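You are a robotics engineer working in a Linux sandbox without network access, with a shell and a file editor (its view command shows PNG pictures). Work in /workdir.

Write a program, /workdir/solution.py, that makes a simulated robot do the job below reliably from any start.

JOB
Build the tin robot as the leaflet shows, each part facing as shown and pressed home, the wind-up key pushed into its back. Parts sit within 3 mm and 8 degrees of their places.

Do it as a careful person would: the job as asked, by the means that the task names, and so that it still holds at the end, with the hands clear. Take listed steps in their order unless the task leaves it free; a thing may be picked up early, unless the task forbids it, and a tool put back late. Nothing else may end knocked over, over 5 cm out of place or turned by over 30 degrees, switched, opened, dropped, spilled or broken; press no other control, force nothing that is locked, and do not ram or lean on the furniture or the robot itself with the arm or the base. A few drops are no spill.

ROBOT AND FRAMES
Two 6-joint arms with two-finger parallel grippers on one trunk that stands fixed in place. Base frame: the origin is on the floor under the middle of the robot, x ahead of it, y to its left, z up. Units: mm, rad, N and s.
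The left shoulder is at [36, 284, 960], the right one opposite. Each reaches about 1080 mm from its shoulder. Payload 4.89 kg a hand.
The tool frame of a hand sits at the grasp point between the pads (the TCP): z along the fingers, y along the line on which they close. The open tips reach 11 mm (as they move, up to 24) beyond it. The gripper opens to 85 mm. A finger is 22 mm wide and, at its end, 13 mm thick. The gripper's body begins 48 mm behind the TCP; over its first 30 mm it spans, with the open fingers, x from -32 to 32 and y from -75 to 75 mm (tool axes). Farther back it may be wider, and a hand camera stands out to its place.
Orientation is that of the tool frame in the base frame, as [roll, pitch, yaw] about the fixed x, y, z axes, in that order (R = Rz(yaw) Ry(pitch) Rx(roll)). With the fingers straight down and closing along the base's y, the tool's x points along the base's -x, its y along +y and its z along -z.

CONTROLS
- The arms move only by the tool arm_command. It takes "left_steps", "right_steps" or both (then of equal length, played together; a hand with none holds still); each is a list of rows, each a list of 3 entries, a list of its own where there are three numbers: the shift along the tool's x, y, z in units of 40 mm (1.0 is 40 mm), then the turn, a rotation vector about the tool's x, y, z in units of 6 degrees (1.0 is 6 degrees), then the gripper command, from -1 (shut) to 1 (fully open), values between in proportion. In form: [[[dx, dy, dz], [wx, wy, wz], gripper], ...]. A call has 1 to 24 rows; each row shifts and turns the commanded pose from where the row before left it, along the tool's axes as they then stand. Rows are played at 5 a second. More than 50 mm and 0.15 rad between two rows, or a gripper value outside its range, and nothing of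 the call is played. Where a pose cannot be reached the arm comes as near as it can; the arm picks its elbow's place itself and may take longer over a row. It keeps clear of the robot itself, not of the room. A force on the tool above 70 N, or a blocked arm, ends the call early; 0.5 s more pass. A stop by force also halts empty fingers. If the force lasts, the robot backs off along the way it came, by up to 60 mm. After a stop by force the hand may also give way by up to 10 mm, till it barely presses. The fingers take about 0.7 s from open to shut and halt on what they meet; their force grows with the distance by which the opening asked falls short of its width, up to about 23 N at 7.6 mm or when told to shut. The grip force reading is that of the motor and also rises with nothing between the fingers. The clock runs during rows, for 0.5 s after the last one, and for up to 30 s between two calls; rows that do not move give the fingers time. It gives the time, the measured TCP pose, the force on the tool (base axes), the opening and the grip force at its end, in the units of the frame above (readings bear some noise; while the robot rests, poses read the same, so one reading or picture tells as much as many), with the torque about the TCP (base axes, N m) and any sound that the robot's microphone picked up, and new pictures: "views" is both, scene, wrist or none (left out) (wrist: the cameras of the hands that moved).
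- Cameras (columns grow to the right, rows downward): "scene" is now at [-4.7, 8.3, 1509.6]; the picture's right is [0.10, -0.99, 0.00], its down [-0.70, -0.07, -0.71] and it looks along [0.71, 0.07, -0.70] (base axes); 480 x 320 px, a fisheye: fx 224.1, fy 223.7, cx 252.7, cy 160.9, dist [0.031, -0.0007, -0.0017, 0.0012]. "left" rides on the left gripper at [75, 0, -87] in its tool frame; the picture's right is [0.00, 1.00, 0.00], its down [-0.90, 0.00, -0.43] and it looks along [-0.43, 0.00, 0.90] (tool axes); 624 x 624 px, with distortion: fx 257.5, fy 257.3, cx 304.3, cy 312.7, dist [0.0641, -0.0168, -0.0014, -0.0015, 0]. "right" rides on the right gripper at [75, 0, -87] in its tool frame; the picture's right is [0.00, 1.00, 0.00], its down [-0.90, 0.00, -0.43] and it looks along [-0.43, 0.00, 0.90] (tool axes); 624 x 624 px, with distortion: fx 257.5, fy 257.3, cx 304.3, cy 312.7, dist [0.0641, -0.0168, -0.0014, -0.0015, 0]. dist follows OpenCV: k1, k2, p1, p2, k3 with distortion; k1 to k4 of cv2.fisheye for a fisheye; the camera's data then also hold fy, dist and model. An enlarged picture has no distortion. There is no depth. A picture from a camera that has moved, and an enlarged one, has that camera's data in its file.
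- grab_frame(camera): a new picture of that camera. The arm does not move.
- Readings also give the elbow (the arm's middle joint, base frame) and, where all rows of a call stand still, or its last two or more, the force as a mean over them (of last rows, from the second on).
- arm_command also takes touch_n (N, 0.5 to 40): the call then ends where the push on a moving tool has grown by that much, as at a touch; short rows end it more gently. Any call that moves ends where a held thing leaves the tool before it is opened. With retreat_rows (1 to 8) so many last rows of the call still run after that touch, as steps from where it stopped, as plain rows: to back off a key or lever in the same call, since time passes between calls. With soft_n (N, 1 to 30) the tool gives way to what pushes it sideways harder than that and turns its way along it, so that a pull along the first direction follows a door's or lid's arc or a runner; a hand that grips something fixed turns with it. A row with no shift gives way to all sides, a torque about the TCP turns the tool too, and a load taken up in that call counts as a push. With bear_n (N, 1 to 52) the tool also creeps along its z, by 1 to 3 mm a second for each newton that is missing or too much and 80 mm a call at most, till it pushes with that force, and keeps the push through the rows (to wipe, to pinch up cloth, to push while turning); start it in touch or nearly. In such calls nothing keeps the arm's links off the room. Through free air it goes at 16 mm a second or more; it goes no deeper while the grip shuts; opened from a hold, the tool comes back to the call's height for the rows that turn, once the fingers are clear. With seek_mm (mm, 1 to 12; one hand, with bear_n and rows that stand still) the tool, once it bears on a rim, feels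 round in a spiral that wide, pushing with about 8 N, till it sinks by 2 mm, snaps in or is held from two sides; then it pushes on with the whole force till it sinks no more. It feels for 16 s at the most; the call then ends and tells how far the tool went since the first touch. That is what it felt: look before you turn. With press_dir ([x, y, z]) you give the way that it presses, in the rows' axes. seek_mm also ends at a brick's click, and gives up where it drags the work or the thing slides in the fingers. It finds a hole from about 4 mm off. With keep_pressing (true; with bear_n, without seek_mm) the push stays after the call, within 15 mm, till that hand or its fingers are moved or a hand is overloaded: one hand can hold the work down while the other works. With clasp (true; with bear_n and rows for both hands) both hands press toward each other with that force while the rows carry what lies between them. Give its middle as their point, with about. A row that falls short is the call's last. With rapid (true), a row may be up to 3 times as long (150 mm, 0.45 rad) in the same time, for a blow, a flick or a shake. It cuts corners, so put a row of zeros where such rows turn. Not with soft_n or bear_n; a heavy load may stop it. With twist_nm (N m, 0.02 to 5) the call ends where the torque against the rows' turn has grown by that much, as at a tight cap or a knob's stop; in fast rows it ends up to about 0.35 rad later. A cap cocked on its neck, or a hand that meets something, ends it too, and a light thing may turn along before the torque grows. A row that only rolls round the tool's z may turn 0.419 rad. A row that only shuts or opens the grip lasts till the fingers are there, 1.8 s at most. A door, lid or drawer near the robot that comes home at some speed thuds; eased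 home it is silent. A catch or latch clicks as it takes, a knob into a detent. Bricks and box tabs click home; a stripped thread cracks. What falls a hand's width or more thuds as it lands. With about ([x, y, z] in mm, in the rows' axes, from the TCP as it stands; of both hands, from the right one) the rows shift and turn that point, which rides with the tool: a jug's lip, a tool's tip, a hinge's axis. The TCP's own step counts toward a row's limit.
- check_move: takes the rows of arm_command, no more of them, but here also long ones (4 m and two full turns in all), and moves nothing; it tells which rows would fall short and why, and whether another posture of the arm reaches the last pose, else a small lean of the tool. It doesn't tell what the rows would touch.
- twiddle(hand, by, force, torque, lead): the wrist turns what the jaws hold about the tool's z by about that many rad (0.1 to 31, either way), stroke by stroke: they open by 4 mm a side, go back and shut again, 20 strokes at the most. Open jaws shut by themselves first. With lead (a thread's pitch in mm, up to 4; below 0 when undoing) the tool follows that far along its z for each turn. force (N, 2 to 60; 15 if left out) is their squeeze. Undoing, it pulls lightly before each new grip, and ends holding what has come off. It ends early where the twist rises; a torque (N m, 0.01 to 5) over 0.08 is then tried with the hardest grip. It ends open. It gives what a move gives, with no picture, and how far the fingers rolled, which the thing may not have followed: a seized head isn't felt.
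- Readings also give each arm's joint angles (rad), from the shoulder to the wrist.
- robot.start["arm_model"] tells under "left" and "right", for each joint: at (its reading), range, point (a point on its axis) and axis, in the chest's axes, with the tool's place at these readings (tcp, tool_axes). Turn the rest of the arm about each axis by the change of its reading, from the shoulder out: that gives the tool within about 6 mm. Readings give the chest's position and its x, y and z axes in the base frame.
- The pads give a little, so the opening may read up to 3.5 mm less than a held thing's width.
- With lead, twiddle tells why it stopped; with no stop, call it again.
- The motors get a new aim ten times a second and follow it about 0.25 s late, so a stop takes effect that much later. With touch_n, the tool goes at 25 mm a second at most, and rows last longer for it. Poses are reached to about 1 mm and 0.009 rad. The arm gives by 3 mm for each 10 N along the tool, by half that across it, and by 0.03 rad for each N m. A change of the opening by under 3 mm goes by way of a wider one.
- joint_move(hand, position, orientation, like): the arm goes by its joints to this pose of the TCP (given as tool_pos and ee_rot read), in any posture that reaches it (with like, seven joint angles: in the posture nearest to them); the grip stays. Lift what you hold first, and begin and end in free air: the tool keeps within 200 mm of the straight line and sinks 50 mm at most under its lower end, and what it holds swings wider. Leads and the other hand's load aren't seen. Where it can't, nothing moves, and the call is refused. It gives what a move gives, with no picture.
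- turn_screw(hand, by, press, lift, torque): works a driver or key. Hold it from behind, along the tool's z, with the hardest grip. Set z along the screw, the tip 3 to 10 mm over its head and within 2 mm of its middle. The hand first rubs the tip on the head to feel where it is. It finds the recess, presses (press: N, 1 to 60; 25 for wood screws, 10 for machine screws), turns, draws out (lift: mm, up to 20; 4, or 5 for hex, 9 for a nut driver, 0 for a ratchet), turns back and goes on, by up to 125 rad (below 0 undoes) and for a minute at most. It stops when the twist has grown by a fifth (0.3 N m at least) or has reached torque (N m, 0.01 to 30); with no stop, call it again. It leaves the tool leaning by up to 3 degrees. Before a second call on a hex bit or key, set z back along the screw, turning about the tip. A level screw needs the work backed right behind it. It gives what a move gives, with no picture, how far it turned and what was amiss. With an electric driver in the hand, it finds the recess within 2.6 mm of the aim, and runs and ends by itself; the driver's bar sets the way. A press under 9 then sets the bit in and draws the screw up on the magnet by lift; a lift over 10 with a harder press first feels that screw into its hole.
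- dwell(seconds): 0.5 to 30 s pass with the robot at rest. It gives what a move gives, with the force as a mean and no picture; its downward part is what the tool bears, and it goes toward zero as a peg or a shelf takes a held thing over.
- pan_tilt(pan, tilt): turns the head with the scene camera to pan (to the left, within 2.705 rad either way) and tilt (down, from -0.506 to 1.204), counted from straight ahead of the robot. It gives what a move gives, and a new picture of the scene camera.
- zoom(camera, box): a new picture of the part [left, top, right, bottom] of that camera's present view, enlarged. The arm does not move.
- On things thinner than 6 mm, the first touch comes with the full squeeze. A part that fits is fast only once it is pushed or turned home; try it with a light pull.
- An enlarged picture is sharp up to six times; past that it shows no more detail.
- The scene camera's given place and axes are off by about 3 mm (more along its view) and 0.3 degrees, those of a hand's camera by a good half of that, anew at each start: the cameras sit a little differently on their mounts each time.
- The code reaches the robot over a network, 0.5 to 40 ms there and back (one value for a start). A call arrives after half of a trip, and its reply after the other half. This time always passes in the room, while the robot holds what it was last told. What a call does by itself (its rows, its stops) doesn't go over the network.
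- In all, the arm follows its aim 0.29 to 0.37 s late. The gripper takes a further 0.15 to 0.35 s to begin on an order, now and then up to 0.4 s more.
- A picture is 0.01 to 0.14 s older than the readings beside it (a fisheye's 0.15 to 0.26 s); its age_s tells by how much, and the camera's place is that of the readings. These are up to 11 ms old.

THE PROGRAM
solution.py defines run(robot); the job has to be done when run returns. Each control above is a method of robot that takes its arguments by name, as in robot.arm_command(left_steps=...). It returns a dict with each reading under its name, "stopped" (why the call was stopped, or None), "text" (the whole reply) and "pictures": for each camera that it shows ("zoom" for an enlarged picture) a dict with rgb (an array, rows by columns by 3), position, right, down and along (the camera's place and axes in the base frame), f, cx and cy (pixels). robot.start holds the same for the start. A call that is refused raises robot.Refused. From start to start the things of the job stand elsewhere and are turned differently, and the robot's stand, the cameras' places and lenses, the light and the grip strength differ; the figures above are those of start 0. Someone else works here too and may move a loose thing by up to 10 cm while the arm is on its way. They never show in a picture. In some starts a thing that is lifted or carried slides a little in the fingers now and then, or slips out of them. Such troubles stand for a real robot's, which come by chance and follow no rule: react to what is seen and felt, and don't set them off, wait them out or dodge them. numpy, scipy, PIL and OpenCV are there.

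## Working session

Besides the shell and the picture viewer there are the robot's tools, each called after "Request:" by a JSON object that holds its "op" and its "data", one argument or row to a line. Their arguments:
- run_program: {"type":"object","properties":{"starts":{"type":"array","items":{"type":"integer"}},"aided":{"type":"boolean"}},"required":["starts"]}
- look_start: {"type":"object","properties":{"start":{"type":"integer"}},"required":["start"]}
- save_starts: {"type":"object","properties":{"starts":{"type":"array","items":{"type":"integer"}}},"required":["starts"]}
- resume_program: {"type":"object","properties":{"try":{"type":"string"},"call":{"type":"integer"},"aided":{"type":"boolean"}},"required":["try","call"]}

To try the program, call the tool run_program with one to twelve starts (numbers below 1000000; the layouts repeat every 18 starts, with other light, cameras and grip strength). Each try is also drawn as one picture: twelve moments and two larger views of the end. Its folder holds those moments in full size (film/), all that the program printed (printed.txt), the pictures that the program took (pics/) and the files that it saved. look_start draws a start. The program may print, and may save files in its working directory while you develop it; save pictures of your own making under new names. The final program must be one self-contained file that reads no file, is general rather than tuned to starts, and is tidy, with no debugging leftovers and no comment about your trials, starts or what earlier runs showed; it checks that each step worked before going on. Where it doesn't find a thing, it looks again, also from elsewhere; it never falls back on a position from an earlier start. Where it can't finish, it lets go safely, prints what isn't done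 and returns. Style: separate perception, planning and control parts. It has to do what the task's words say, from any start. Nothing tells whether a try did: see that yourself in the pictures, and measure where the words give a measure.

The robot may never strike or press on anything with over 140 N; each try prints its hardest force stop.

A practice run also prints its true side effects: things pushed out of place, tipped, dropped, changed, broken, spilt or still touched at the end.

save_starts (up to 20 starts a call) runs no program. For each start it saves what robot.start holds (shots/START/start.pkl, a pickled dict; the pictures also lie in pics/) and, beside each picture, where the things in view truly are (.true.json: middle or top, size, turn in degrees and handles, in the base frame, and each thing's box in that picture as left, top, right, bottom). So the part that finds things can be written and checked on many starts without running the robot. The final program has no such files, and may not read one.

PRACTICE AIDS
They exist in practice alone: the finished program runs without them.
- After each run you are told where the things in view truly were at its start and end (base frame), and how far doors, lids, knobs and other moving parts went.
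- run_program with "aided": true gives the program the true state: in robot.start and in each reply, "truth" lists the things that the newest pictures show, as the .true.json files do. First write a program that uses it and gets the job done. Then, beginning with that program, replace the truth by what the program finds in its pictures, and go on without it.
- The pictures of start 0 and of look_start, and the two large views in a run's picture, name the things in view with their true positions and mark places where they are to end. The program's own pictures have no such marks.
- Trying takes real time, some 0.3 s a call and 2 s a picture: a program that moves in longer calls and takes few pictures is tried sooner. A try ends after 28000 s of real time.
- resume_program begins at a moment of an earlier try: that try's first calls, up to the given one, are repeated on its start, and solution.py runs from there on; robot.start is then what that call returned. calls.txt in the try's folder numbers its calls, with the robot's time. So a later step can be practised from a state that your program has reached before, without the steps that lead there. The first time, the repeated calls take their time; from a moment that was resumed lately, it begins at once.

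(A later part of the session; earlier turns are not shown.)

```bash
cd /workdir && ls && cat build.sh && wc -l src/* && cat src/a_shapes.py
```

```text
__pycache__
build.sh
dev
pics
runs
shots
solution.py
src
start0
truth.py
#!/bin/bash
# build.sh [extra dev file]: concatenates src into solution.py
cd /workdir; cat src/[a-z]_*.py > dev/core.py; cat dev/core.py "$@" > solution.py
  311 src/a_shapes.py
  185 src/b_fit.py
  179 src/d_plan.py
   95 src/e_control.py
  770 total
"""Build the tin robot of the leaflet with two arms.

Sections: geometry and part shapes, perception, planning, control, and the job.
Lengths are in mm and angles in rad; poses are 4 x 4 matrices. In a part's own
frame z points up from its underside and its front faces -y.
"""
import itertools

import cv2
import numpy as np
from scipy.spatial import ConvexHull
from scipy.spatial.transform import Rotation

TABLE_Z = 740.0
HANDS = ('left', 'right')
inv = np.linalg.inv
norm = np.linalg.norm


# ----------------------------------------------------------------- geometry

def shift(x=0.0, y=0.0, z=0.0):
    pose = np.eye(4)
    pose[:3, 3] = x, y, z
    return pose


def turn(x=0.0, y=0.0, z=0.0):
    """The pose that turns by this rotation vector."""
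    pose = np.eye(4)
    pose[:3, :3] = cv2.Rodrigues(np.array([x, y, z], float))[0]
    return pose


def apply(pose, points):
    return np.asarray(points, float) @ pose[:3, :3].T + pose[:3, 3]


def rotvec(matrix):
    return Rotation.from_matrix(matrix[:3, :3]).as_rotvec()


def yaw_of(pose):
    return np.arctan2(pose[1, 0], pose[0, 0])


def wrap(angle, period=2 * np.pi):
    return (angle + period / 2) % period - period / 2


def on_table(x, y, yaw=0.0):
    return shift(x, y, TABLE_Z) @ turn(z=yaw)


def block(x, y, z, radius=0.0):
    """Corner points of a box whose edges may be rounded."""
    levels = 3 if radius >= 2 else 2
    ways = [d for d in itertools.product(range(levels), repeat=3) if max(d) == levels - 1]
    ways = np.array(ways if radius else [(1, 1, 1)], float)
    ways /= norm(ways, axis=1)[:, None]
    low, high = np.array([sorted(x), sorted(y), sorted(z)], float).T
    reach = (high - low) / 2 - radius + radius * ways
    return np.vstack([(low + high) / 2 + np.array(s) * reach for s in itertools.product((-1, 1), repeat=3)])


def lathe(profile, at=(0, 0, 0), axis='z', sides=24):
    """Points of a body of revolution with this (radius, height) profile."""
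    angle = np.arange(sides) * 2 * np.pi / sides
    points = np.vstack([np.c_[r * np.cos(angle), r * np.sin(angle), np.full(sides, h)] for r, h in profile])
    return points[:, {'z': [0, 1, 2], 'y': [0, 2, 1], 'x': [2, 0, 1]}[axis]] + at


def pin(radius, foot, top, x=0.0, y=0.0, chamfer=1.0):
    return lathe([(radius, foot), (radius, top - chamfer), (radius - chamfer, top)], (x, y, 0), sides=20)


def circle(radius, height, at=(0, 0, 0), axis='z', side=1):
    """A mark on a surface: its points and the way that the surface faces."""
    return lathe([(radius, height)], at, axis), side * np.eye(3)['xyz'.index(axis)]


class Shape:
    """A union of coloured convex solids, with circles marked on them."""

    def __init__(self, solids, marks=()):
        self.solids = solids
        self.points = np.vstack([points for _, points in solids])
        self.low, self.high = self.points.min(0), self.points.max(0)
        self.middle = (self.low + self.high) / 2
        self.radius = norm(self.points - self.middle, axis=1).max()
        self.hulls, ends, normals, faces = [], [], [], []
        for colour, points in solids:
            hull = ConvexHull(points)
            face, k = np.nonzero(hull.neighbors > np.arange(len(hull.neighbors))[:, None])
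            pair = np.stack([hull.equations[face, :3], hull.equations[hull.neighbors[face, k], :3]], 1)
            bent = (pair[:, 0] * pair[:, 1]).sum(1) < 0.9999
            corners = np.c_[hull.simplices[face, (k + 1) % 3], hull.simplices[face, (k + 2) % 3]]
            ends.append(points[corners[bent]])
            normals.append(pair[bent])
            centre = points.mean(0)
            self.hulls.append((centre, norm(points - centre, axis=1).max(), np.unique(hull.equations.round(4), axis=0)))
            faces += [(colour, points[s], e[:3]) for s, e in zip(hull.simplices, hull.equations)]
        solid_edges = sum(map(len, ends))
        for points, normal in marks:
            ends.append(np.stack([points, np.roll(points, 1, 0)], 1))
            normals.append(np.tile(normal, (len(points), 2, 1)))
        self.ends, self.normals = np.vstack(ends), np.vstack(normals)
        self.sharp = (self.normals[:, 0] * self.normals[:, 1]).sum(1) < 0.55
        self.sharp[solid_edges:] = True
        self._sample_skin(faces)

    def _sample_skin(self, faces, count=900):
        """Spread points evenly over the faces, each with its normal and colour."""
        colours, corners, normals = (np.array(column) for column in zip(*faces))
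        area = np.cumsum(norm(np.cross(corners[:, 1] - corners[:, 0], corners[:, 2] - corners[:, 0]), axis=1))
        face = np.searchsorted(area, (np.arange(count) + 0.5) * area[-1] / count)
        blend = np.random.default_rng(0).dirichlet((1, 1, 1), count)
        self.skin = np.einsum('nk,nkj->nj', blend, corners[face])
        self.skin_normal, self.skin_colour = normals[face], colours[face]

    def hides(self, points, eye, grow=-0.08):
        """Which points this shape, grown by so much, hides from the eye."""
        ray = eye - points
        length = norm(ray, axis=1)
        ray = ray / length[:, None]
        hidden = np.zeros(len(points), bool)

        def passing(centre, radius):
            offset = centre - points
            along = (offset * ray).sum(1)
            return ((offset ** 2).sum(1) - along ** 2 < (radius + 2 * max(grow, 0)) ** 2) & (along > -radius)

        if not passing(self.middle, self.radius).any():
            return hidden
        for centre, radius, planes in self.hulls:
            k = np.nonzero(~hidden & passing(centre, radius))[0]
            if len(k):
                slope = ray[k] @ planes[:, :3].T
                slope[np.abs(slope) < 1e-9] = 1e-9
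                cross = -(points[k] @ planes[:, :3].T + planes[:, 3] - grow) / slope
                enter = np.where(slope < 0, cross, 0).max(1).clip(0)
                hidden[k] = enter < np.minimum(np.where(slope > 0, cross, 1e9).min(1), length[k])
        return hidden

    def outline(self, eye, gap):
        """Visible edge points so far apart, their directions, and which lie on a contour."""
        facing = np.einsum('nkj,nj->nk', self.normals, eye - self.ends[:, 0]) > 0
        contour = facing[:, 0] != facing[:, 1]
        edge = np.nonzero(contour | (facing[:, 0] & self.sharp))[0]
        way = self.ends[edge, 1] - self.ends[edge, 0]
        length = norm(way, axis=1)
        total = np.cumsum(length)
        station = np.arange(gap / 2, total[-1], gap)
        k = np.searchsorted(total, station)
        direction = way[k] / length[k, None]
        points = self.ends[edge[k], 1] - direction * (total[k] - station)[:, None]
        seen = ~self.hides(points, eye)
        return points[seen], direction[seen], contour[edge[k]][seen]

    def surface(self, eye):
        """Visible surface points, their colours, and how squarely they face the eye."""
        ray = eye - self.skin
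        facing = (ray * self.skin_normal).sum(1) / norm(ray, axis=1)
        k = np.nonzero(facing > 0.2)[0]
        k = k[~self.hides(self.skin[k] + 0.1 * self.skin_normal[k], eye)]
        return self.skin[k], self.skin_colour[k], facing[k]


# -------------------------------------------------------------- part shapes

SIDES = (-1, 1)


def feet_shape():
    solids = []
    for s in SIDES:
        solids += [('red', block((s * 3.3, s * 40.6), (-37.5, 37.5), (0, 15.9), 2)),
                   ('steel', pin(3.95, 15.9, 82, s * 22, 6.2)),
                   ('steel', pin(3.9, 15.9, 22.9, s * 22, -25))]
    return Shape(solids)


def leg_shape():
    solids = [('steel', lathe([(15, 0), (15, 6), (13, 9.5)])),
              ('steel', lathe([(13, 44.5), (15, 48), (15, 53.5), (14.5, 54)]))]
    solids += [('steel', lathe([(13, z - 3.5), (15, z), (13, z + 3.5)])) for z in range(13, 42, 7)]
    return Shape(solids, [circle(5.1, 54)])


def hip_shape():
    solids = [('black', block((-38.9, 38.9), (-26.9, 26.9), (0, 15.8), 1.9)),
              ('yellow', block((-11.1, 11.1), (-30.1, -26), (2, 14.5), 0.8))]
    for s in SIDES:
        solids += [('black', block((s * 20.8, s * 31.7), (-21.5, 21.5), (14, 24), 1.2)),
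                   ('black', block((-23, 23), (s * 15, s * 21.5), (14, 24), 1.2))]
    return Shape(solids)


def motor_shape():
    drum = [(x, s * y, z) for x in (-12.7, 12.7) for s in SIDES for y, z in ((5.2, 44), (3.1, 45.6), (0.1, 46.3))]
    solids = [('brass', block((-19.9, 19.9), (-13.9, 13.9), (0, 44))), ('black', np.array(drum))]
    return Shape(solids, [circle(3.55, s * 13.9, (0, 0, 30.2), 'y', s) for s in SIDES])


def chest_shape():
    solids = [('steel', block((-27.3, 27.3), (-31.5, -25), (10, 12)))]
    for s in SIDES:
        solids += [('green', block((-35, 35), (s * 25, s * 22.3), (0, 62))),
                   ('green', block((s * 35, s * 32.3), (-22.3, 22.3), (0, 62))),
                   ('steel', block((s * 24.6, s * 27.3), (-29, -25), (12, 35.5))),
                   ('steel', block((s * 20.8, s * 27.3), (-31.5, -29), (12, 35.5)))]
    return Shape(solids, [circle(r, 25.4, (0, 0, 30), 'y') for r in (7.1, 4.2)])


def panel_shape():
    solids = [('cream', block((-24, 24), (-3.1, 0), (0, 42))),
              ('cream', block((-20.1, 20.1), (-13.6, -1), (0, 42.1), 1.5))]
    solids += [('black', lathe([(7, -14.1), (7, -13)], (s * 9.5, 0, 30), 'y')) for s in SIDES]
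    solids += [(colour, lathe([(3.15, -14.6), (3.15, -13)], (x, 0, 11), 'y', 12))
               for x, colour in ((-11, 'red'), (0, 'yellow'), (11, 'green'))]
    return Shape(solids)


def key_shape():
    solids = [('brass', lathe([(8, 0), (8, 18)], (0, 0, 7), 'y', 6)),
              ('steel', lathe([(1.9, -34), (2.9, -33), (2.9, 0)], (0, 0, 7), 'y', 16))]
    solids += [('brass', lathe([(9.9, 5), (9.9, 9)], (s * 9.5, 25, 0))) for s in SIDES]
    return Shape(solids, [circle(4.45, 7 + 2 * up, (s * 9.5, 25, 0), side=up) for s in SIDES for up in SIDES])


def yoke_shape():
    arrow = [(x, y, z) for z in (29, 30.2) for x, y in ((0, -24), (-8.2, -16.7), (8.2, -16.7))]
    solids = [('black', block((-38.6, 38.6), (-24.9, 24.9), (22.3, 30), 0.8)),
              ('steel', block((-5.2, 5.2), (-5.2, 5.2), (28, 50.6), 1)),
              ('yellow', block((-11.1, 11.1), (-25.2, -24), (22.9, 29.6))),
              ('yellow', np.array(arrow))]
    for s in SIDES:
        solids += [('black', block((s * 36, s * 39), (-13.8, 13.8), (0, 23))),
                   ('black', block((s * 36, s * 64.1), (-13.8, 13.8), (0, 5), 0.5)),
                   ('steel', block((s * 48.6, s * 56.2), (-3.8, 3.8), (3, 15), 1))]
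    return Shape(solids)


def arm_shape():
    around = np.arange(8) * np.pi / 4
    reach = 11.1 + 2.75 * np.cos(around)
    claw = [np.c_[reach * np.sin(a), reach * np.cos(a) - 54.8, 8.1 + 2.75 * np.sin(around)]
            for a in np.linspace(-2.42, 2.42, 9)]
    solids = [('green', block((-10.9, 10.9), (-13.9, 13.9), (0, 24), 3.8)),
              ('steel', lathe([(7.8, -13.9), (7.8, -43.2)], (0, 0, 8.1), 'y', 16))]
    return Shape(solids + [('red', np.vstack(claw[k:k + 2])) for k in range(8)])


def head_shape():
    solids = [('cream', block((-25.9, 25.9), (-19.8, 19.8), (0, 36), 3.7)), ('steel', pin(4, 36, 42.9))]
    for s in SIDES:
        solids += [('steel', pin(2.55, 36, 42.9, s * 18.6, 0, 0.8)),
                   ('red', lathe([(6.7, s * 25), (6.7, s * 26.7), (6, s * 27.4)], (0, 0, 18.1), 'x')),
                   ('black', lathe([(6.9, -19), (6.9, -20)], (s * 11, 0, 22.5), 'y')),
                   ('yellow', lathe([(3.6, -19), (3.6, -21)], (s * 11, 0, 22.5), 'y', 12))]
    return Shape(solids)


def aerial_shape():
    return Shape([('blue', lathe([(6, 0), (6, 13), (2.7, 16.3)])),
                  ('steel', lathe([(1.3, 16.3), (1.3, 32)], sides=10)),
                  ('blue', lathe([(1.5, 30.5), (3.55, 32.9), (3.55, 34.9), (1.5, 37.2)], sides=16))])


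SHAPES = {
    'feet': feet_shape(), 'leg': leg_shape(), 'hip': hip_shape(), 'motor': motor_shape(),
    'chest': chest_shape(), 'panel': panel_shape(), 'key': key_shape(), 'yoke': yoke_shape(),
    'arm': arm_shape(), 'head': head_shape(), 'aerial': aerial_shape(),
    'lamp': Shape([('yellow', lathe([(8.95, 0), (8.95, 8.6), (7.65, 12), (3.7, 13.6)]))]),
    'beacon': Shape([('orange', lathe([(9.9, 0), (9.9, 10.4), (8.25, 15.3), (4.65, 18.7)]))]),
    'collar': Shape([('red', lathe([(14.05, 0), (14.05, 9)], sides=32))], [circle(8.4, 9), circle(8.4, 0, side=-1)]),
}
ROUND = ('lamp', 'leg', 'collar', 'beacon', 'aerial')


def fingertip(width):
    """How far the fingertips reach beyond the TCP at this opening."""
    return float(np.interp(width, (0, 10, 25, 40, 56, 71, 85), (24, 24.3, 23.7, 22.5, 19.9, 16, 10.7)))


def hand_blocks(width):
    """The hand as boxes (x, y and z ranges) in the tool frame."""
    tip, half = fingertip(width), width / 2
    blocks = [((-32, 32), (-75, 75), (-100, -48)), ((-39, 39), (-39, 39), (-290, -95)),
              ((-58, 0), (-18, 18), (-124, -82)), ((30, 102), (-17, 17), (-128, -81))]
    for s in SIDES:
        blocks += [((-11, 11), (s * half, s * (half + 13)), (tip - 40, tip)),
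                   ((-15, 15), (s * (half + 1), s * min(half + 33, 75)), (tip - 58, tip - 38)),
                   ((-19, 19), (s * 52, s * 76), (-50, -33)),
                   ((-19, 19), (s * min(half, 10), s * (half + 14)), (-50, tip - 45))]
    return blocks


class Thing:
    """A part of some kind at some pose."""

    def __init__(self, kind, pose):
        self.kind, self.pose = kind, pose

    @property
    def shape(self):
        return SHAPES[self.kind]

    @property
    def middle(self):
        return apply(self.pose, self.shape.middle)
```

```bash
cd /workdir && cat src/b_fit.py
```

```text
# --------------------------------------------------------------- perception

CAMERA_IN_TOOL = shift(75, 0, -87) @ turn(y=-0.4457) @ turn(z=np.pi / 2)
RESTING = (50, 50, 0.01, 1e-4, 1e-4, 1.0)


def mounted(error):
    """The pose by which a camera is off, from its shift, turn and focal error."""
    return shift(*error[:3]) @ turn(*error[3:6])


class View:
    """An enlarged (pinhole) picture with the camera that took it."""

    def __init__(self, picture, error, tool=None, width=85.0):
        self.rgb, self.tool, self.width = picture['rgb'], tool, width
        self.centre = np.array([picture['cx'], picture['cy']], float)
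        self.given = shift(*picture['position'])
        axes = np.array([picture['right'], picture['down'], picture['along']]).T
        self.given[:3, :3] = Rotation.from_matrix(axes).as_matrix()
        self.given_focal = picture['f']
        self.smooth = cv2.GaussianBlur(self.rgb.astype(np.float32) / 255, (0, 0), 0.8)
        self.correct(error)

    def correct(self, error):
        self.pose = self.given @ mounted(error)
        self.eye = self.pose[:3, 3]
        self.focal = self.given_focal * (1 + error[6])

    def local(self, points):
        return (points - self.eye) @ self.pose[:3, :3]

    def project(self, points):
        local = self.local(points)
        return local[..., :2] / local[..., 2:].clip(1) * self.focal + self.centre

    def scale(self, point):
        """Pixels per mm at this point."""
        return self.focal / max(self.local(point)[2], 1)

    def inside(self, pixels, margin=3):
        return ((pixels >= margin) & (pixels < len(self.rgb) - margin)).all(-1)

    def onto(self, pixels, height=TABLE_Z):
        """Where the rays of these pixels meet a level plane."""
        flat = (np.asarray(pixels, float) - self.centre) / self.focal
        rays = np.concatenate([flat, np.ones_like(flat[..., :1])], -1) @ self.pose[:3, :3].T
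        return self.eye + rays * (height - self.eye[2]) / np.minimum(rays[..., 2:], -1e-3)

    def unhidden(self, points, blockers):
        """Which points are in the picture and hidden neither by the fingers nor by a blocker."""
        seen = self.inside(self.project(points))
        covers = [(b.shape, b.pose, -0.08) for b in blockers]
        if self.tool is not None:
            covers.append((finger_shape(round(self.width)), self.tool, 0.6))
        for shape, pose, grow in covers:
            back = inv(pose)
            if seen.any():
                seen[seen] = ~shape.hides(apply(back, points[seen]), apply(back, self.eye), grow)
        return seen

    def edge_profiles(self, pixels, normals, half):
        """Edge strength along each normal, from -half to half pixels."""
        steps = np.arange(-half - 1, half + 2)[:, None]
        sideways = np.c_[-normals[:, 1], normals[:, 0]]
        colour = 0
        for offset in (-2, 0, 2):
            line = ((pixels + offset * sideways)[:, None] + normals[:, None] * steps).astype(np.float32)
            colour = colour + cv2.remap(self.smooth, line, None, cv2.INTER_LINEAR, borderMode=cv2.BORDER_REPLICATE)
        return norm(colour[:, 2:] - colour[:, :-2], axis=2) / 3


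FINGER_SHAPES = {}


def finger_shape(width):
    if width not in FINGER_SHAPES:
        blocks = [((-20, 20), (-24, 24), (-100, -48))] + hand_blocks(width)[4:]
        FINGER_SHAPES[width] = Shape([('black', block(*b)) for b in blocks])
    return FINGER_SHAPES[width]


def visible_edges(things, view, blockers, gap):
    """Edge points of the things in the base frame, their directions and their weights."""
    found = []
    for thing in things:
        points, direction, contour = thing.shape.outline(apply(inv(thing.pose), view.eye), gap)
        points = apply(thing.pose, points)
        seen = view.unhidden(points, [t for t in (*things, *blockers) if t is not thing])
        weight = np.where(contour, 1.0, 0.4) * np.where(points[:, 2] < TABLE_Z + 1, 0.3, 1.0)
        found.append((points[seen], direction[seen] @ thing.pose[:3, :3].T, weight[seen]))
    return [np.concatenate(column) for column in zip(*found)]


def edge_offsets(view, points, direction, reach):
    """Pixels, normals, offsets (px) to the picture's edges within reach (px), and their strengths."""
    pixels = view.project(points)
    tangent = view.project(points + 0.1 * direction) - pixels
    normals = np.c_[-tangent[:, 1], tangent[:, 0]] / (norm(tangent, axis=1)[:, None] + 1e-9)
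    half = int(3 * reach) + 2
    profile = view.edge_profiles(pixels, normals, half) ** 2
    peaks = (profile / (profile.max(1, keepdims=True) + 0.03 ** 2)) ** 2
    steps = np.arange(-half, half + 1)
    near = peaks * np.exp(-steps ** 2 / 2 / reach ** 2)
    offset = near @ steps / (near.sum(1) + 1e-9)
    peak = peaks * np.exp(-(steps - offset[:, None]) ** 2 / 2 / max(reach / 2, 1.2) ** 2)
    offset = peak @ steps / (peak.sum(1) + 1e-9)
    return pixels, normals, offset, near.sum(1) / (near.sum(1) + 0.3)


def edge_equations(view, points, direction, weight, reach_mm):
    """Edge offsets (mm), their weights, and their slopes by a point's shift and by the camera's error."""
    scale = view.scale(points.mean(0))
    reach = max(reach_mm * scale, 1.0)
    pixels, normals, offset, strength = edge_offsets(view, points, direction, reach)
    local = view.local(points)
    slope = np.c_[normals, -(normals * local[:, :2]).sum(1) / local[:, 2]] * view.focal / local[:, 2:] / scale
    by_camera = np.c_[-slope, -np.cross(local, slope), (normals * (pixels - view.centre)).sum(1) / scale]
    weight = weight * strength / (1 + (offset / reach) ** 2)
    return offset / scale, weight, slope @ view.pose[:3, :3].T, by_camera


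def fit(things, views, slack, frame=None, blockers=(), reach=1.5, gap=1.0):
    """Move the things together onto their edges in the views.

    slack is how far they may shift and turn along the axes of frame. Returns the
    share of their visible edges that the pictures confirm.
    """
    frame = shift(*things[0].pose[:3, 3]) if frame is None else frame
    stiffness = np.diag(1 / np.square(slack))
    total, confirmed = np.zeros(6), 0.0
    stages = [r for r in (4.0, 2.5, 1.5, 0.9, 0.5, 0.25) if r <= reach]
    for stage in stages:
        edges = [(view, *visible_edges(things, view, blockers, gap)) for view in views]
        edges = [e for e in edges if len(e[1]) > 5]
        if not edges:
            return 0.0
        moved = np.eye(4)
        for _ in range(3):
            matrix, pull, matched, possible = stiffness.copy(), -stiffness @ total, 0.0, 0.0
            for view, points, direction, weight in edges:
                points = apply(moved, points)
                offset, used, slope, _ = edge_equations(view, points, direction, weight, stage)
                rows = np.c_[slope @ frame[:3, :3], np.cross(points - frame[:3, 3], slope) @ frame[:3, :3]]
                weighted = rows.T * used * gap / 0.3 ** 2
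                matrix += weighted @ rows
                pull += weighted @ offset
                matched, possible = matched + used.sum(), possible + weight.sum()
            step = np.linalg.solve(matrix, pull)
            total += step
            moved = frame @ shift(*step[:3]) @ turn(*step[3:]) @ inv(frame) @ moved
            confirmed = matched / possible
        for thing in things:
            thing.pose = moved @ thing.pose
    return confirmed


def calibrate(things, views, blockers):
    """A hand camera's mounting and focal error, from several views of things at rest."""
    error = np.zeros(7)
    stiffness = np.r_[1 / np.square([3, 3, 3, 0.01, 0.01, 0.01, 0.01]), np.tile([0.01, 0.01, 1.0], len(things))]
    for stage in (4.0, 2.5, 1.5, 0.9, 0.5, 0.25):
        edges = [(k, view, *visible_edges([thing], view, [b for b in blockers if b is not thing], 1.5))
                 for k, thing in enumerate(things) for view in views]
        first = [thing.pose for thing in things]
        for _ in range(3):
            matrix, pull = np.diag(stiffness), np.zeros(len(stiffness))
            pull[:7] = -stiffness[:7] * error
            for k, view, points, direction, weight in edges:
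                if len(points) > 5:
                    points = apply(things[k].pose @ inv(first[k]), points)
                    offset, used, slope, by_camera = edge_equations(view, points, direction, weight, stage)
                    rows = np.c_[by_camera, slope[:, :2], np.cross(points - things[k].pose[:3, 3], slope)[:, 2]]
                    index = np.r_[0:7, 7 + 3 * k:10 + 3 * k]
                    matrix[np.ix_(index, index)] += (rows.T * used / 0.3 ** 2) @ rows
                    pull[index] += (rows.T * used / 0.3 ** 2) @ offset
            step = np.linalg.solve(matrix, pull)
            error = error + step[:7]
            for view in views:
                view.correct(error)
            for thing, (x, y, yaw) in zip(things, step[7:].reshape(-1, 3)):
                thing.pose = shift(x, y) @ thing.pose @ turn(z=yaw)
    return error
```

```bash
cd /workdir && cat src/d_plan.py src/e_control.py
```

```text
# ----------------------------------------------------------------- planning

DOWN = np.diag([-1.0, 1.0, -1.0, 1.0])
MIRROR = np.diag([1.0, -1.0, 1.0, 1.0])
SHOULDER = np.array([60.0, 420.0, 960.0])
JOINT_RANGE = np.array([[-2.9, 2.9], [-1.6, 1.9], [0.2, 2.75], [-1.08, 4.7], [0.3, 2.84], [-2.98, 2.98]])


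def tool_at(point, yaw=0.0, tilt=0.0):
    """A tool pose, fingers down. The camera looks toward yaw; tilt swings the fingers that way."""
    return shift(*point) @ turn(z=yaw) @ turn(y=-tilt) @ DOWN


def viewpoint(target, yaw, elevation, distance):
    """The tool pose whose camera looks at the target, toward yaw and down by elevation."""
    tool = tool_at((0, 0, 0), yaw, np.pi / 2 - 0.4457 - elevation)
    return shift(*(target - apply(tool @ CAMERA_IN_TOOL, (0, 0, distance)))) @ tool


def solve_arm(hand, tool):
    """Joint angles (elbow up) and the boxes of wrist and forearm; None beyond reach."""
    if hand == 'right':
        tool = MIRROR @ tool @ MIRROR
    x, z = tool[:3, 0], tool[:3, 2]
    wrist = tool[:3, 3] - 242.1 * z - SHOULDER
    if np.hypot(*wrist[:2]) < 200:
        return None
    heading = np.arctan2(wrist[1], wrist[0]) + np.arcsin(134 / np.hypot(*wrist[:2]))
    out, side = np.array([[np.cos(heading), np.sin(heading), 0], [-np.sin(heading), np.cos(heading), 0]])
    axis = np.array([-z[2] * side[1], z[2] * side[0], z[0] * side[1] - z[1] * side[0]])
    bend = np.arctan2(norm(axis), -z @ side)
    axis /= norm(axis) + 1e-9
    knuckle = wrist - 100 * axis
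    cosine = ((knuckle @ out) ** 2 + knuckle[2] ** 2 - 425 ** 2 - 392 ** 2) / (2 * 425 * 392)
    if abs(cosine) > 1:
        return None
    elbow = np.arccos(cosine)
    lift = np.arctan2(knuckle @ out, knuckle[2]) - np.arctan2(392 * np.sin(elbow), 425 + 392 * cosine)
    roll = np.arctan2(-tool[:3, 1] @ axis, -x @ axis)
    joints = np.array([-heading, lift, elbow, lift + elbow + np.arctan2(axis[2], axis @ out), bend, roll])
    if (joints < JOINT_RANGE[:, 0]).any() or (joints > JOINT_RANGE[:, 1]).any():
        return None
    forearm = np.sin(lift + elbow) * out + (0, 0, np.cos(lift + elbow))
    across = np.cos(lift + elbow) * out - (0, 0, np.sin(lift + elbow))
    third = axis[2] * out - (0, 0, axis @ out)
    centres = SHOULDER + np.array([wrist - 55 * axis, knuckle + 60 * side, knuckle + 127 * side - 196 * forearm])
    axes = np.array([[axis, side, third], [axis, side, third], [forearm, side, across]])
    halves = np.array([[100, 41, 41], [42, 125, 42], [235, 50, 50]], float)
    flip = (1, -1, 1) if hand == 'right' else 1
    return joints, Boxes(centres * flip, axes * flip, halves)


class Boxes:
    """Oriented boxes: centres, axes (as rows) and half sizes."""

    def __init__(self, centres, axes, halves):
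        self.centres, self.axes, self.halves = centres, axes, halves

    @classmethod
    def of(cls, blocks):
        spans = np.sort(np.array(blocks, float).reshape(-1, 3, 2), axis=2)
        return cls(spans.mean(2), np.tile(np.eye(3), (len(spans), 1, 1)), np.diff(spans)[..., 0] / 2)

    @classmethod
    def join(cls, groups):
        groups = [cls.of([]), *groups]
        return cls(*(np.concatenate([getattr(g, name) for g in groups]) for name in ('centres', 'axes', 'halves')))

    def at(self, pose):
        return Boxes(apply(pose, self.centres), self.axes @ pose[:3, :3].T, self.halves)

    def gap(self, other, enough=40.0):
        """The clearance to other boxes by separating axes, up to enough."""
        own = np.einsum('nk,nkj->nj', self.halves, np.abs(self.axes))
        theirs = np.einsum('nk,nkj->nj', other.halves, np.abs(other.axes))
        apart = other.centres - self.centres[:, None]
        i, j = np.nonzero((np.abs(apart) - own[:, None] - theirs).max(2) < enough)
        if not len(i):
            return enough
        a, b = self.axes[i], other.axes[j]
        crossed = np.cross(a[:, :, None], b[:, None]).reshape(-1, 9, 3)
        size = norm(crossed, axis=2, keepdims=True)
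        ways = np.concatenate([a, b, np.where(size > 0.05, crossed / (size + 1e-9), a[:, :1])], 1)
        gaps = np.abs(np.einsum('nwj,nj->nw', ways, apart[i, j]))
        gaps -= np.einsum('nwk,nk->nw', np.abs(ways @ a.transpose(0, 2, 1)), self.halves[i])
        gaps -= np.einsum('nwk,nk->nw', np.abs(ways @ b.transpose(0, 2, 1)), other.halves[j])
        return min(enough, gaps.max(1).min())


def rough_boxes(kind):
    """A few boxes around a part, in its own frame."""
    shape = SHAPES[kind]
    groups = {'feet': [(0, 3), (1,), (4,), (2,), (5,)], 'yoke': [(0,), (1,), (5, 8), (6, 9)], 'arm': [(0,), range(1, 10)],
              'key': [(0,), (1,), (2, 3)], 'chest': [(1, 5), (0, 4, 8)], 'head': [(0, 3, 4, 7), (1, 2, 6)],
              'aerial': [(0,), (1, 2)], 'hip': [(0, 1), (2, 4)]}.get(kind, [range(len(shape.solids))])
    clouds = [np.vstack([shape.solids[k][1] for k in group]) for group in groups]
    return Boxes.of([np.c_[cloud.min(0), cloud.max(0)] for cloud in clouds])


PART_BOXES = {kind: rough_boxes(kind) for kind in SHAPES}
TABLE_BOX = Boxes.of([((400, 1600), (-1500, 1500), (TABLE_Z - 300, TABLE_Z))])


def boxes_of(things):
    return Boxes.join([PART_BOXES[thing.kind].at(thing.pose) for thing in things])


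def lean_and_yaw(tool):
    """A tool's orientation as a turn about the vertical followed by a lean."""
    z = tool[:3, 2]
    lean = np.array([z[1], -z[0], 0]) * np.arccos(np.clip(-z[2], -1, 1)) / (np.hypot(z[0], z[1]) + 1e-9)
    return lean, yaw_of(turn(*-lean) @ tool @ DOWN)


def between(start, end, step=45.0, angle=0.14, laps=0):
    """Poses on the straight way from start (left out) to end; laps adds full turns of yaw."""
    (lean_a, yaw_a), (lean_b, yaw_b) = lean_and_yaw(start), lean_and_yaw(end)
    spin = wrap(yaw_b - yaw_a) + 2 * np.pi * laps
    way = end[:3, 3] - start[:3, 3]
    count = int(max(norm(way) / step, np.hypot(spin, norm(lean_b - lean_a)) * 1.05 / angle)) + 1
    return [shift(*start[:3, 3] + s * way) @ turn(*lean_a + s * (lean_b - lean_a)) @ turn(z=yaw_a + s * spin) @ DOWN
            for s in np.arange(1, count + 1) / count]


def routes(hand, start, end):
    """Ways from start to end, the plainest first: straight, over the top, or by way of open air."""
    def raised(tool, height):
        rise = max(height - tool[2, 3], 0)
        back = -tool[:3, 2] if tool[2, 2] < -0.7 else np.array([0, 0, 1.0])
        return shift(*back * rise / back[2]) @ tool

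    stops = [[]] + [[raised(start, z), raised(end, z)] for z in (860, 900, 950, 1000, 1050, 1100)]
    sign = 1 if hand == 'left' else -1
    for z in (900, 1000, 1060):
        for x, y in ((640, 300), (560, 120), (760, 330), (520, 0)):
            stops.append([raised(start, z), tool_at((x, sign * y, z + 30)), raised(end, z)])
    for via in stops:
        path, corners = [], [start, *via, end]
        for a, b in zip(corners, corners[1:]):
            if np.abs(a - b).max() > 1e-3:
                rolls = [solve_arm(hand, pose) for pose in (a, b)]
                laps = 0
                if all(rolls):
                    roll = (rolls[1][0][5] - rolls[0][0][5]) * sign
                    spin = wrap(lean_and_yaw(b)[1] - lean_and_yaw(a)[1])
                    laps = round((roll - spin) / (2 * np.pi))
                path += between(a, b, laps=laps)
        yield path or [end]


def clearance(hand, tool, carried, obstacles, enough=40.0):
    """Least gap of the arm and of what it carries (boxes in the tool frame); None beyond reach."""
    solved = solve_arm(hand, tool)
    return solved and Boxes.join([solved[1], carried.at(tool)]).gap(obstacles, enough)


def find_route(hand, start, end, carried, obstacles, margin=14.0):
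    """A path on which the arm keeps its margin, or as much of it as it has near the ends."""
    ends = [(pose[:3, 3], clearance(hand, pose, carried, obstacles) or 0.0) for pose in (start, end)]
    if not solve_arm(hand, end):
        return None
    for path in routes(hand, start, end):
        roll, before = None, start
        for pose in path:
            solved = solve_arm(hand, pose)
            if not solved or (roll is not None and abs(solved[0][5] - roll) > 1):
                break
            roll = solved[0][5]
            tests = between(before, pose, step=18.0, angle=0.16)
            needs = [min(margin, *(gap - 1 + 0.03 * norm(t[:3, 3] - p) for p, gap in ends)) for t in tests]
            if solved[1].gap(obstacles) < needs[-1] or \
                    any(carried.at(t).gap(obstacles, margin) < need for t, need in zip(tests, needs)):
                break
            before = pose
        else:
            return path
    return None


# ------------------------------------------------------------------ control

class Trouble(Exception):
    """A step did not go as planned."""


class Hand:
    """One arm with its gripper and camera."""

    def __init__(self, body, name):
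        self.body, self.name = body, name
        self.lens = body.robot.start['pictures'][name]
        self.error = np.zeros(7)
        self.asked = 85.0

    def reading(self, name):
        return self.body.state[f'{self.name}_{name}']

    @property
    def tool(self):
        pose = shift(*self.reading('tool_pos'))
        pose[:3, :3] = Rotation.from_euler('xyz', self.reading('ee_rot')).as_matrix()
        return pose

    @property
    def width(self):
        return self.reading('grip_width')

    def rows(self, path):
        rows, before = [], self.tool
        for pose in path:
            step = inv(before) @ pose
            rows.append([(step[:3, 3] / 40).tolist(), (rotvec(step) / np.radians(6)).tolist(), self.asked / 42.5 - 1])
            before = pose
        return rows

    def play(self, path, **options):
        """Follow a path; returns why the arm stopped early, or None."""
        while path:
            stopped = self.body.command({self.name: self.rows(path[:24])}, **options)
            if stopped:
                return stopped
            path = path[24:]
        return None

    def glide(self, target, step=12.0, **options):
        """Go straight to a pose; a compliant call lands more exactly than a plain one."""
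        return self.play(between(self.tool, target, step), **{'soft_n': 30, **options})

    def settle(self, target, within=0.5, tries=3):
        for _ in range(tries):
            off = inv(target) @ self.tool
            if norm(off[:3, 3]) < within and norm(rotvec(off)) < 0.008:
                break
            self.glide(target)

    def fingers(self, width, pause=1):
        self.asked = float(np.clip(width, 0, 85))
        self.play([self.tool] * pause)

    def bear(self, force, rows=5, **options):
        """Press along the tool's z; returns the reply's text."""
        self.play([self.tool] * rows, bear_n=force, **options)
        return self.body.state['text']

    def look(self, point, radius):
        """An enlarged picture of the ball around a point."""
        tool = self.tool
        local = apply(inv(tool @ CAMERA_IN_TOOL), point)
        flat = local[:2] / local[2]
        k1, k2 = self.lens['dist'][:2]
        bent = flat * (1 + k1 * (flat @ flat) + k2 * (flat @ flat) ** 2)
        size = len(self.lens['rgb'])
        half = int(np.clip(radius / local[2] * self.lens['f'] * np.sqrt(1 + flat @ flat), size / 12, size / 2 - 1))
        u, v = np.clip(bent * self.lens['f'] + (self.lens['cx'], self.lens['cy']), half, size - half).astype(int).tolist()
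        reply = self.body.robot.zoom(camera=self.name, box=[u - half, v - half, u + half, v + half])
        view = View(reply['pictures']['zoom'], self.error, tool, self.width)
        return view


class Body:
    """The robot with its latest readings."""

    def __init__(self, robot):
        self.robot, self.state = robot, robot.start
        self.hands = {name: Hand(self, name) for name in HANDS}

    def command(self, rows, **options):
        self.state = self.robot.arm_command(**{name + '_steps': r for name, r in rows.items()}, **options)
        return self.state['stopped']

    def rest(self, seconds=0.5):
        self.state = self.robot.dwell(seconds=seconds)
```

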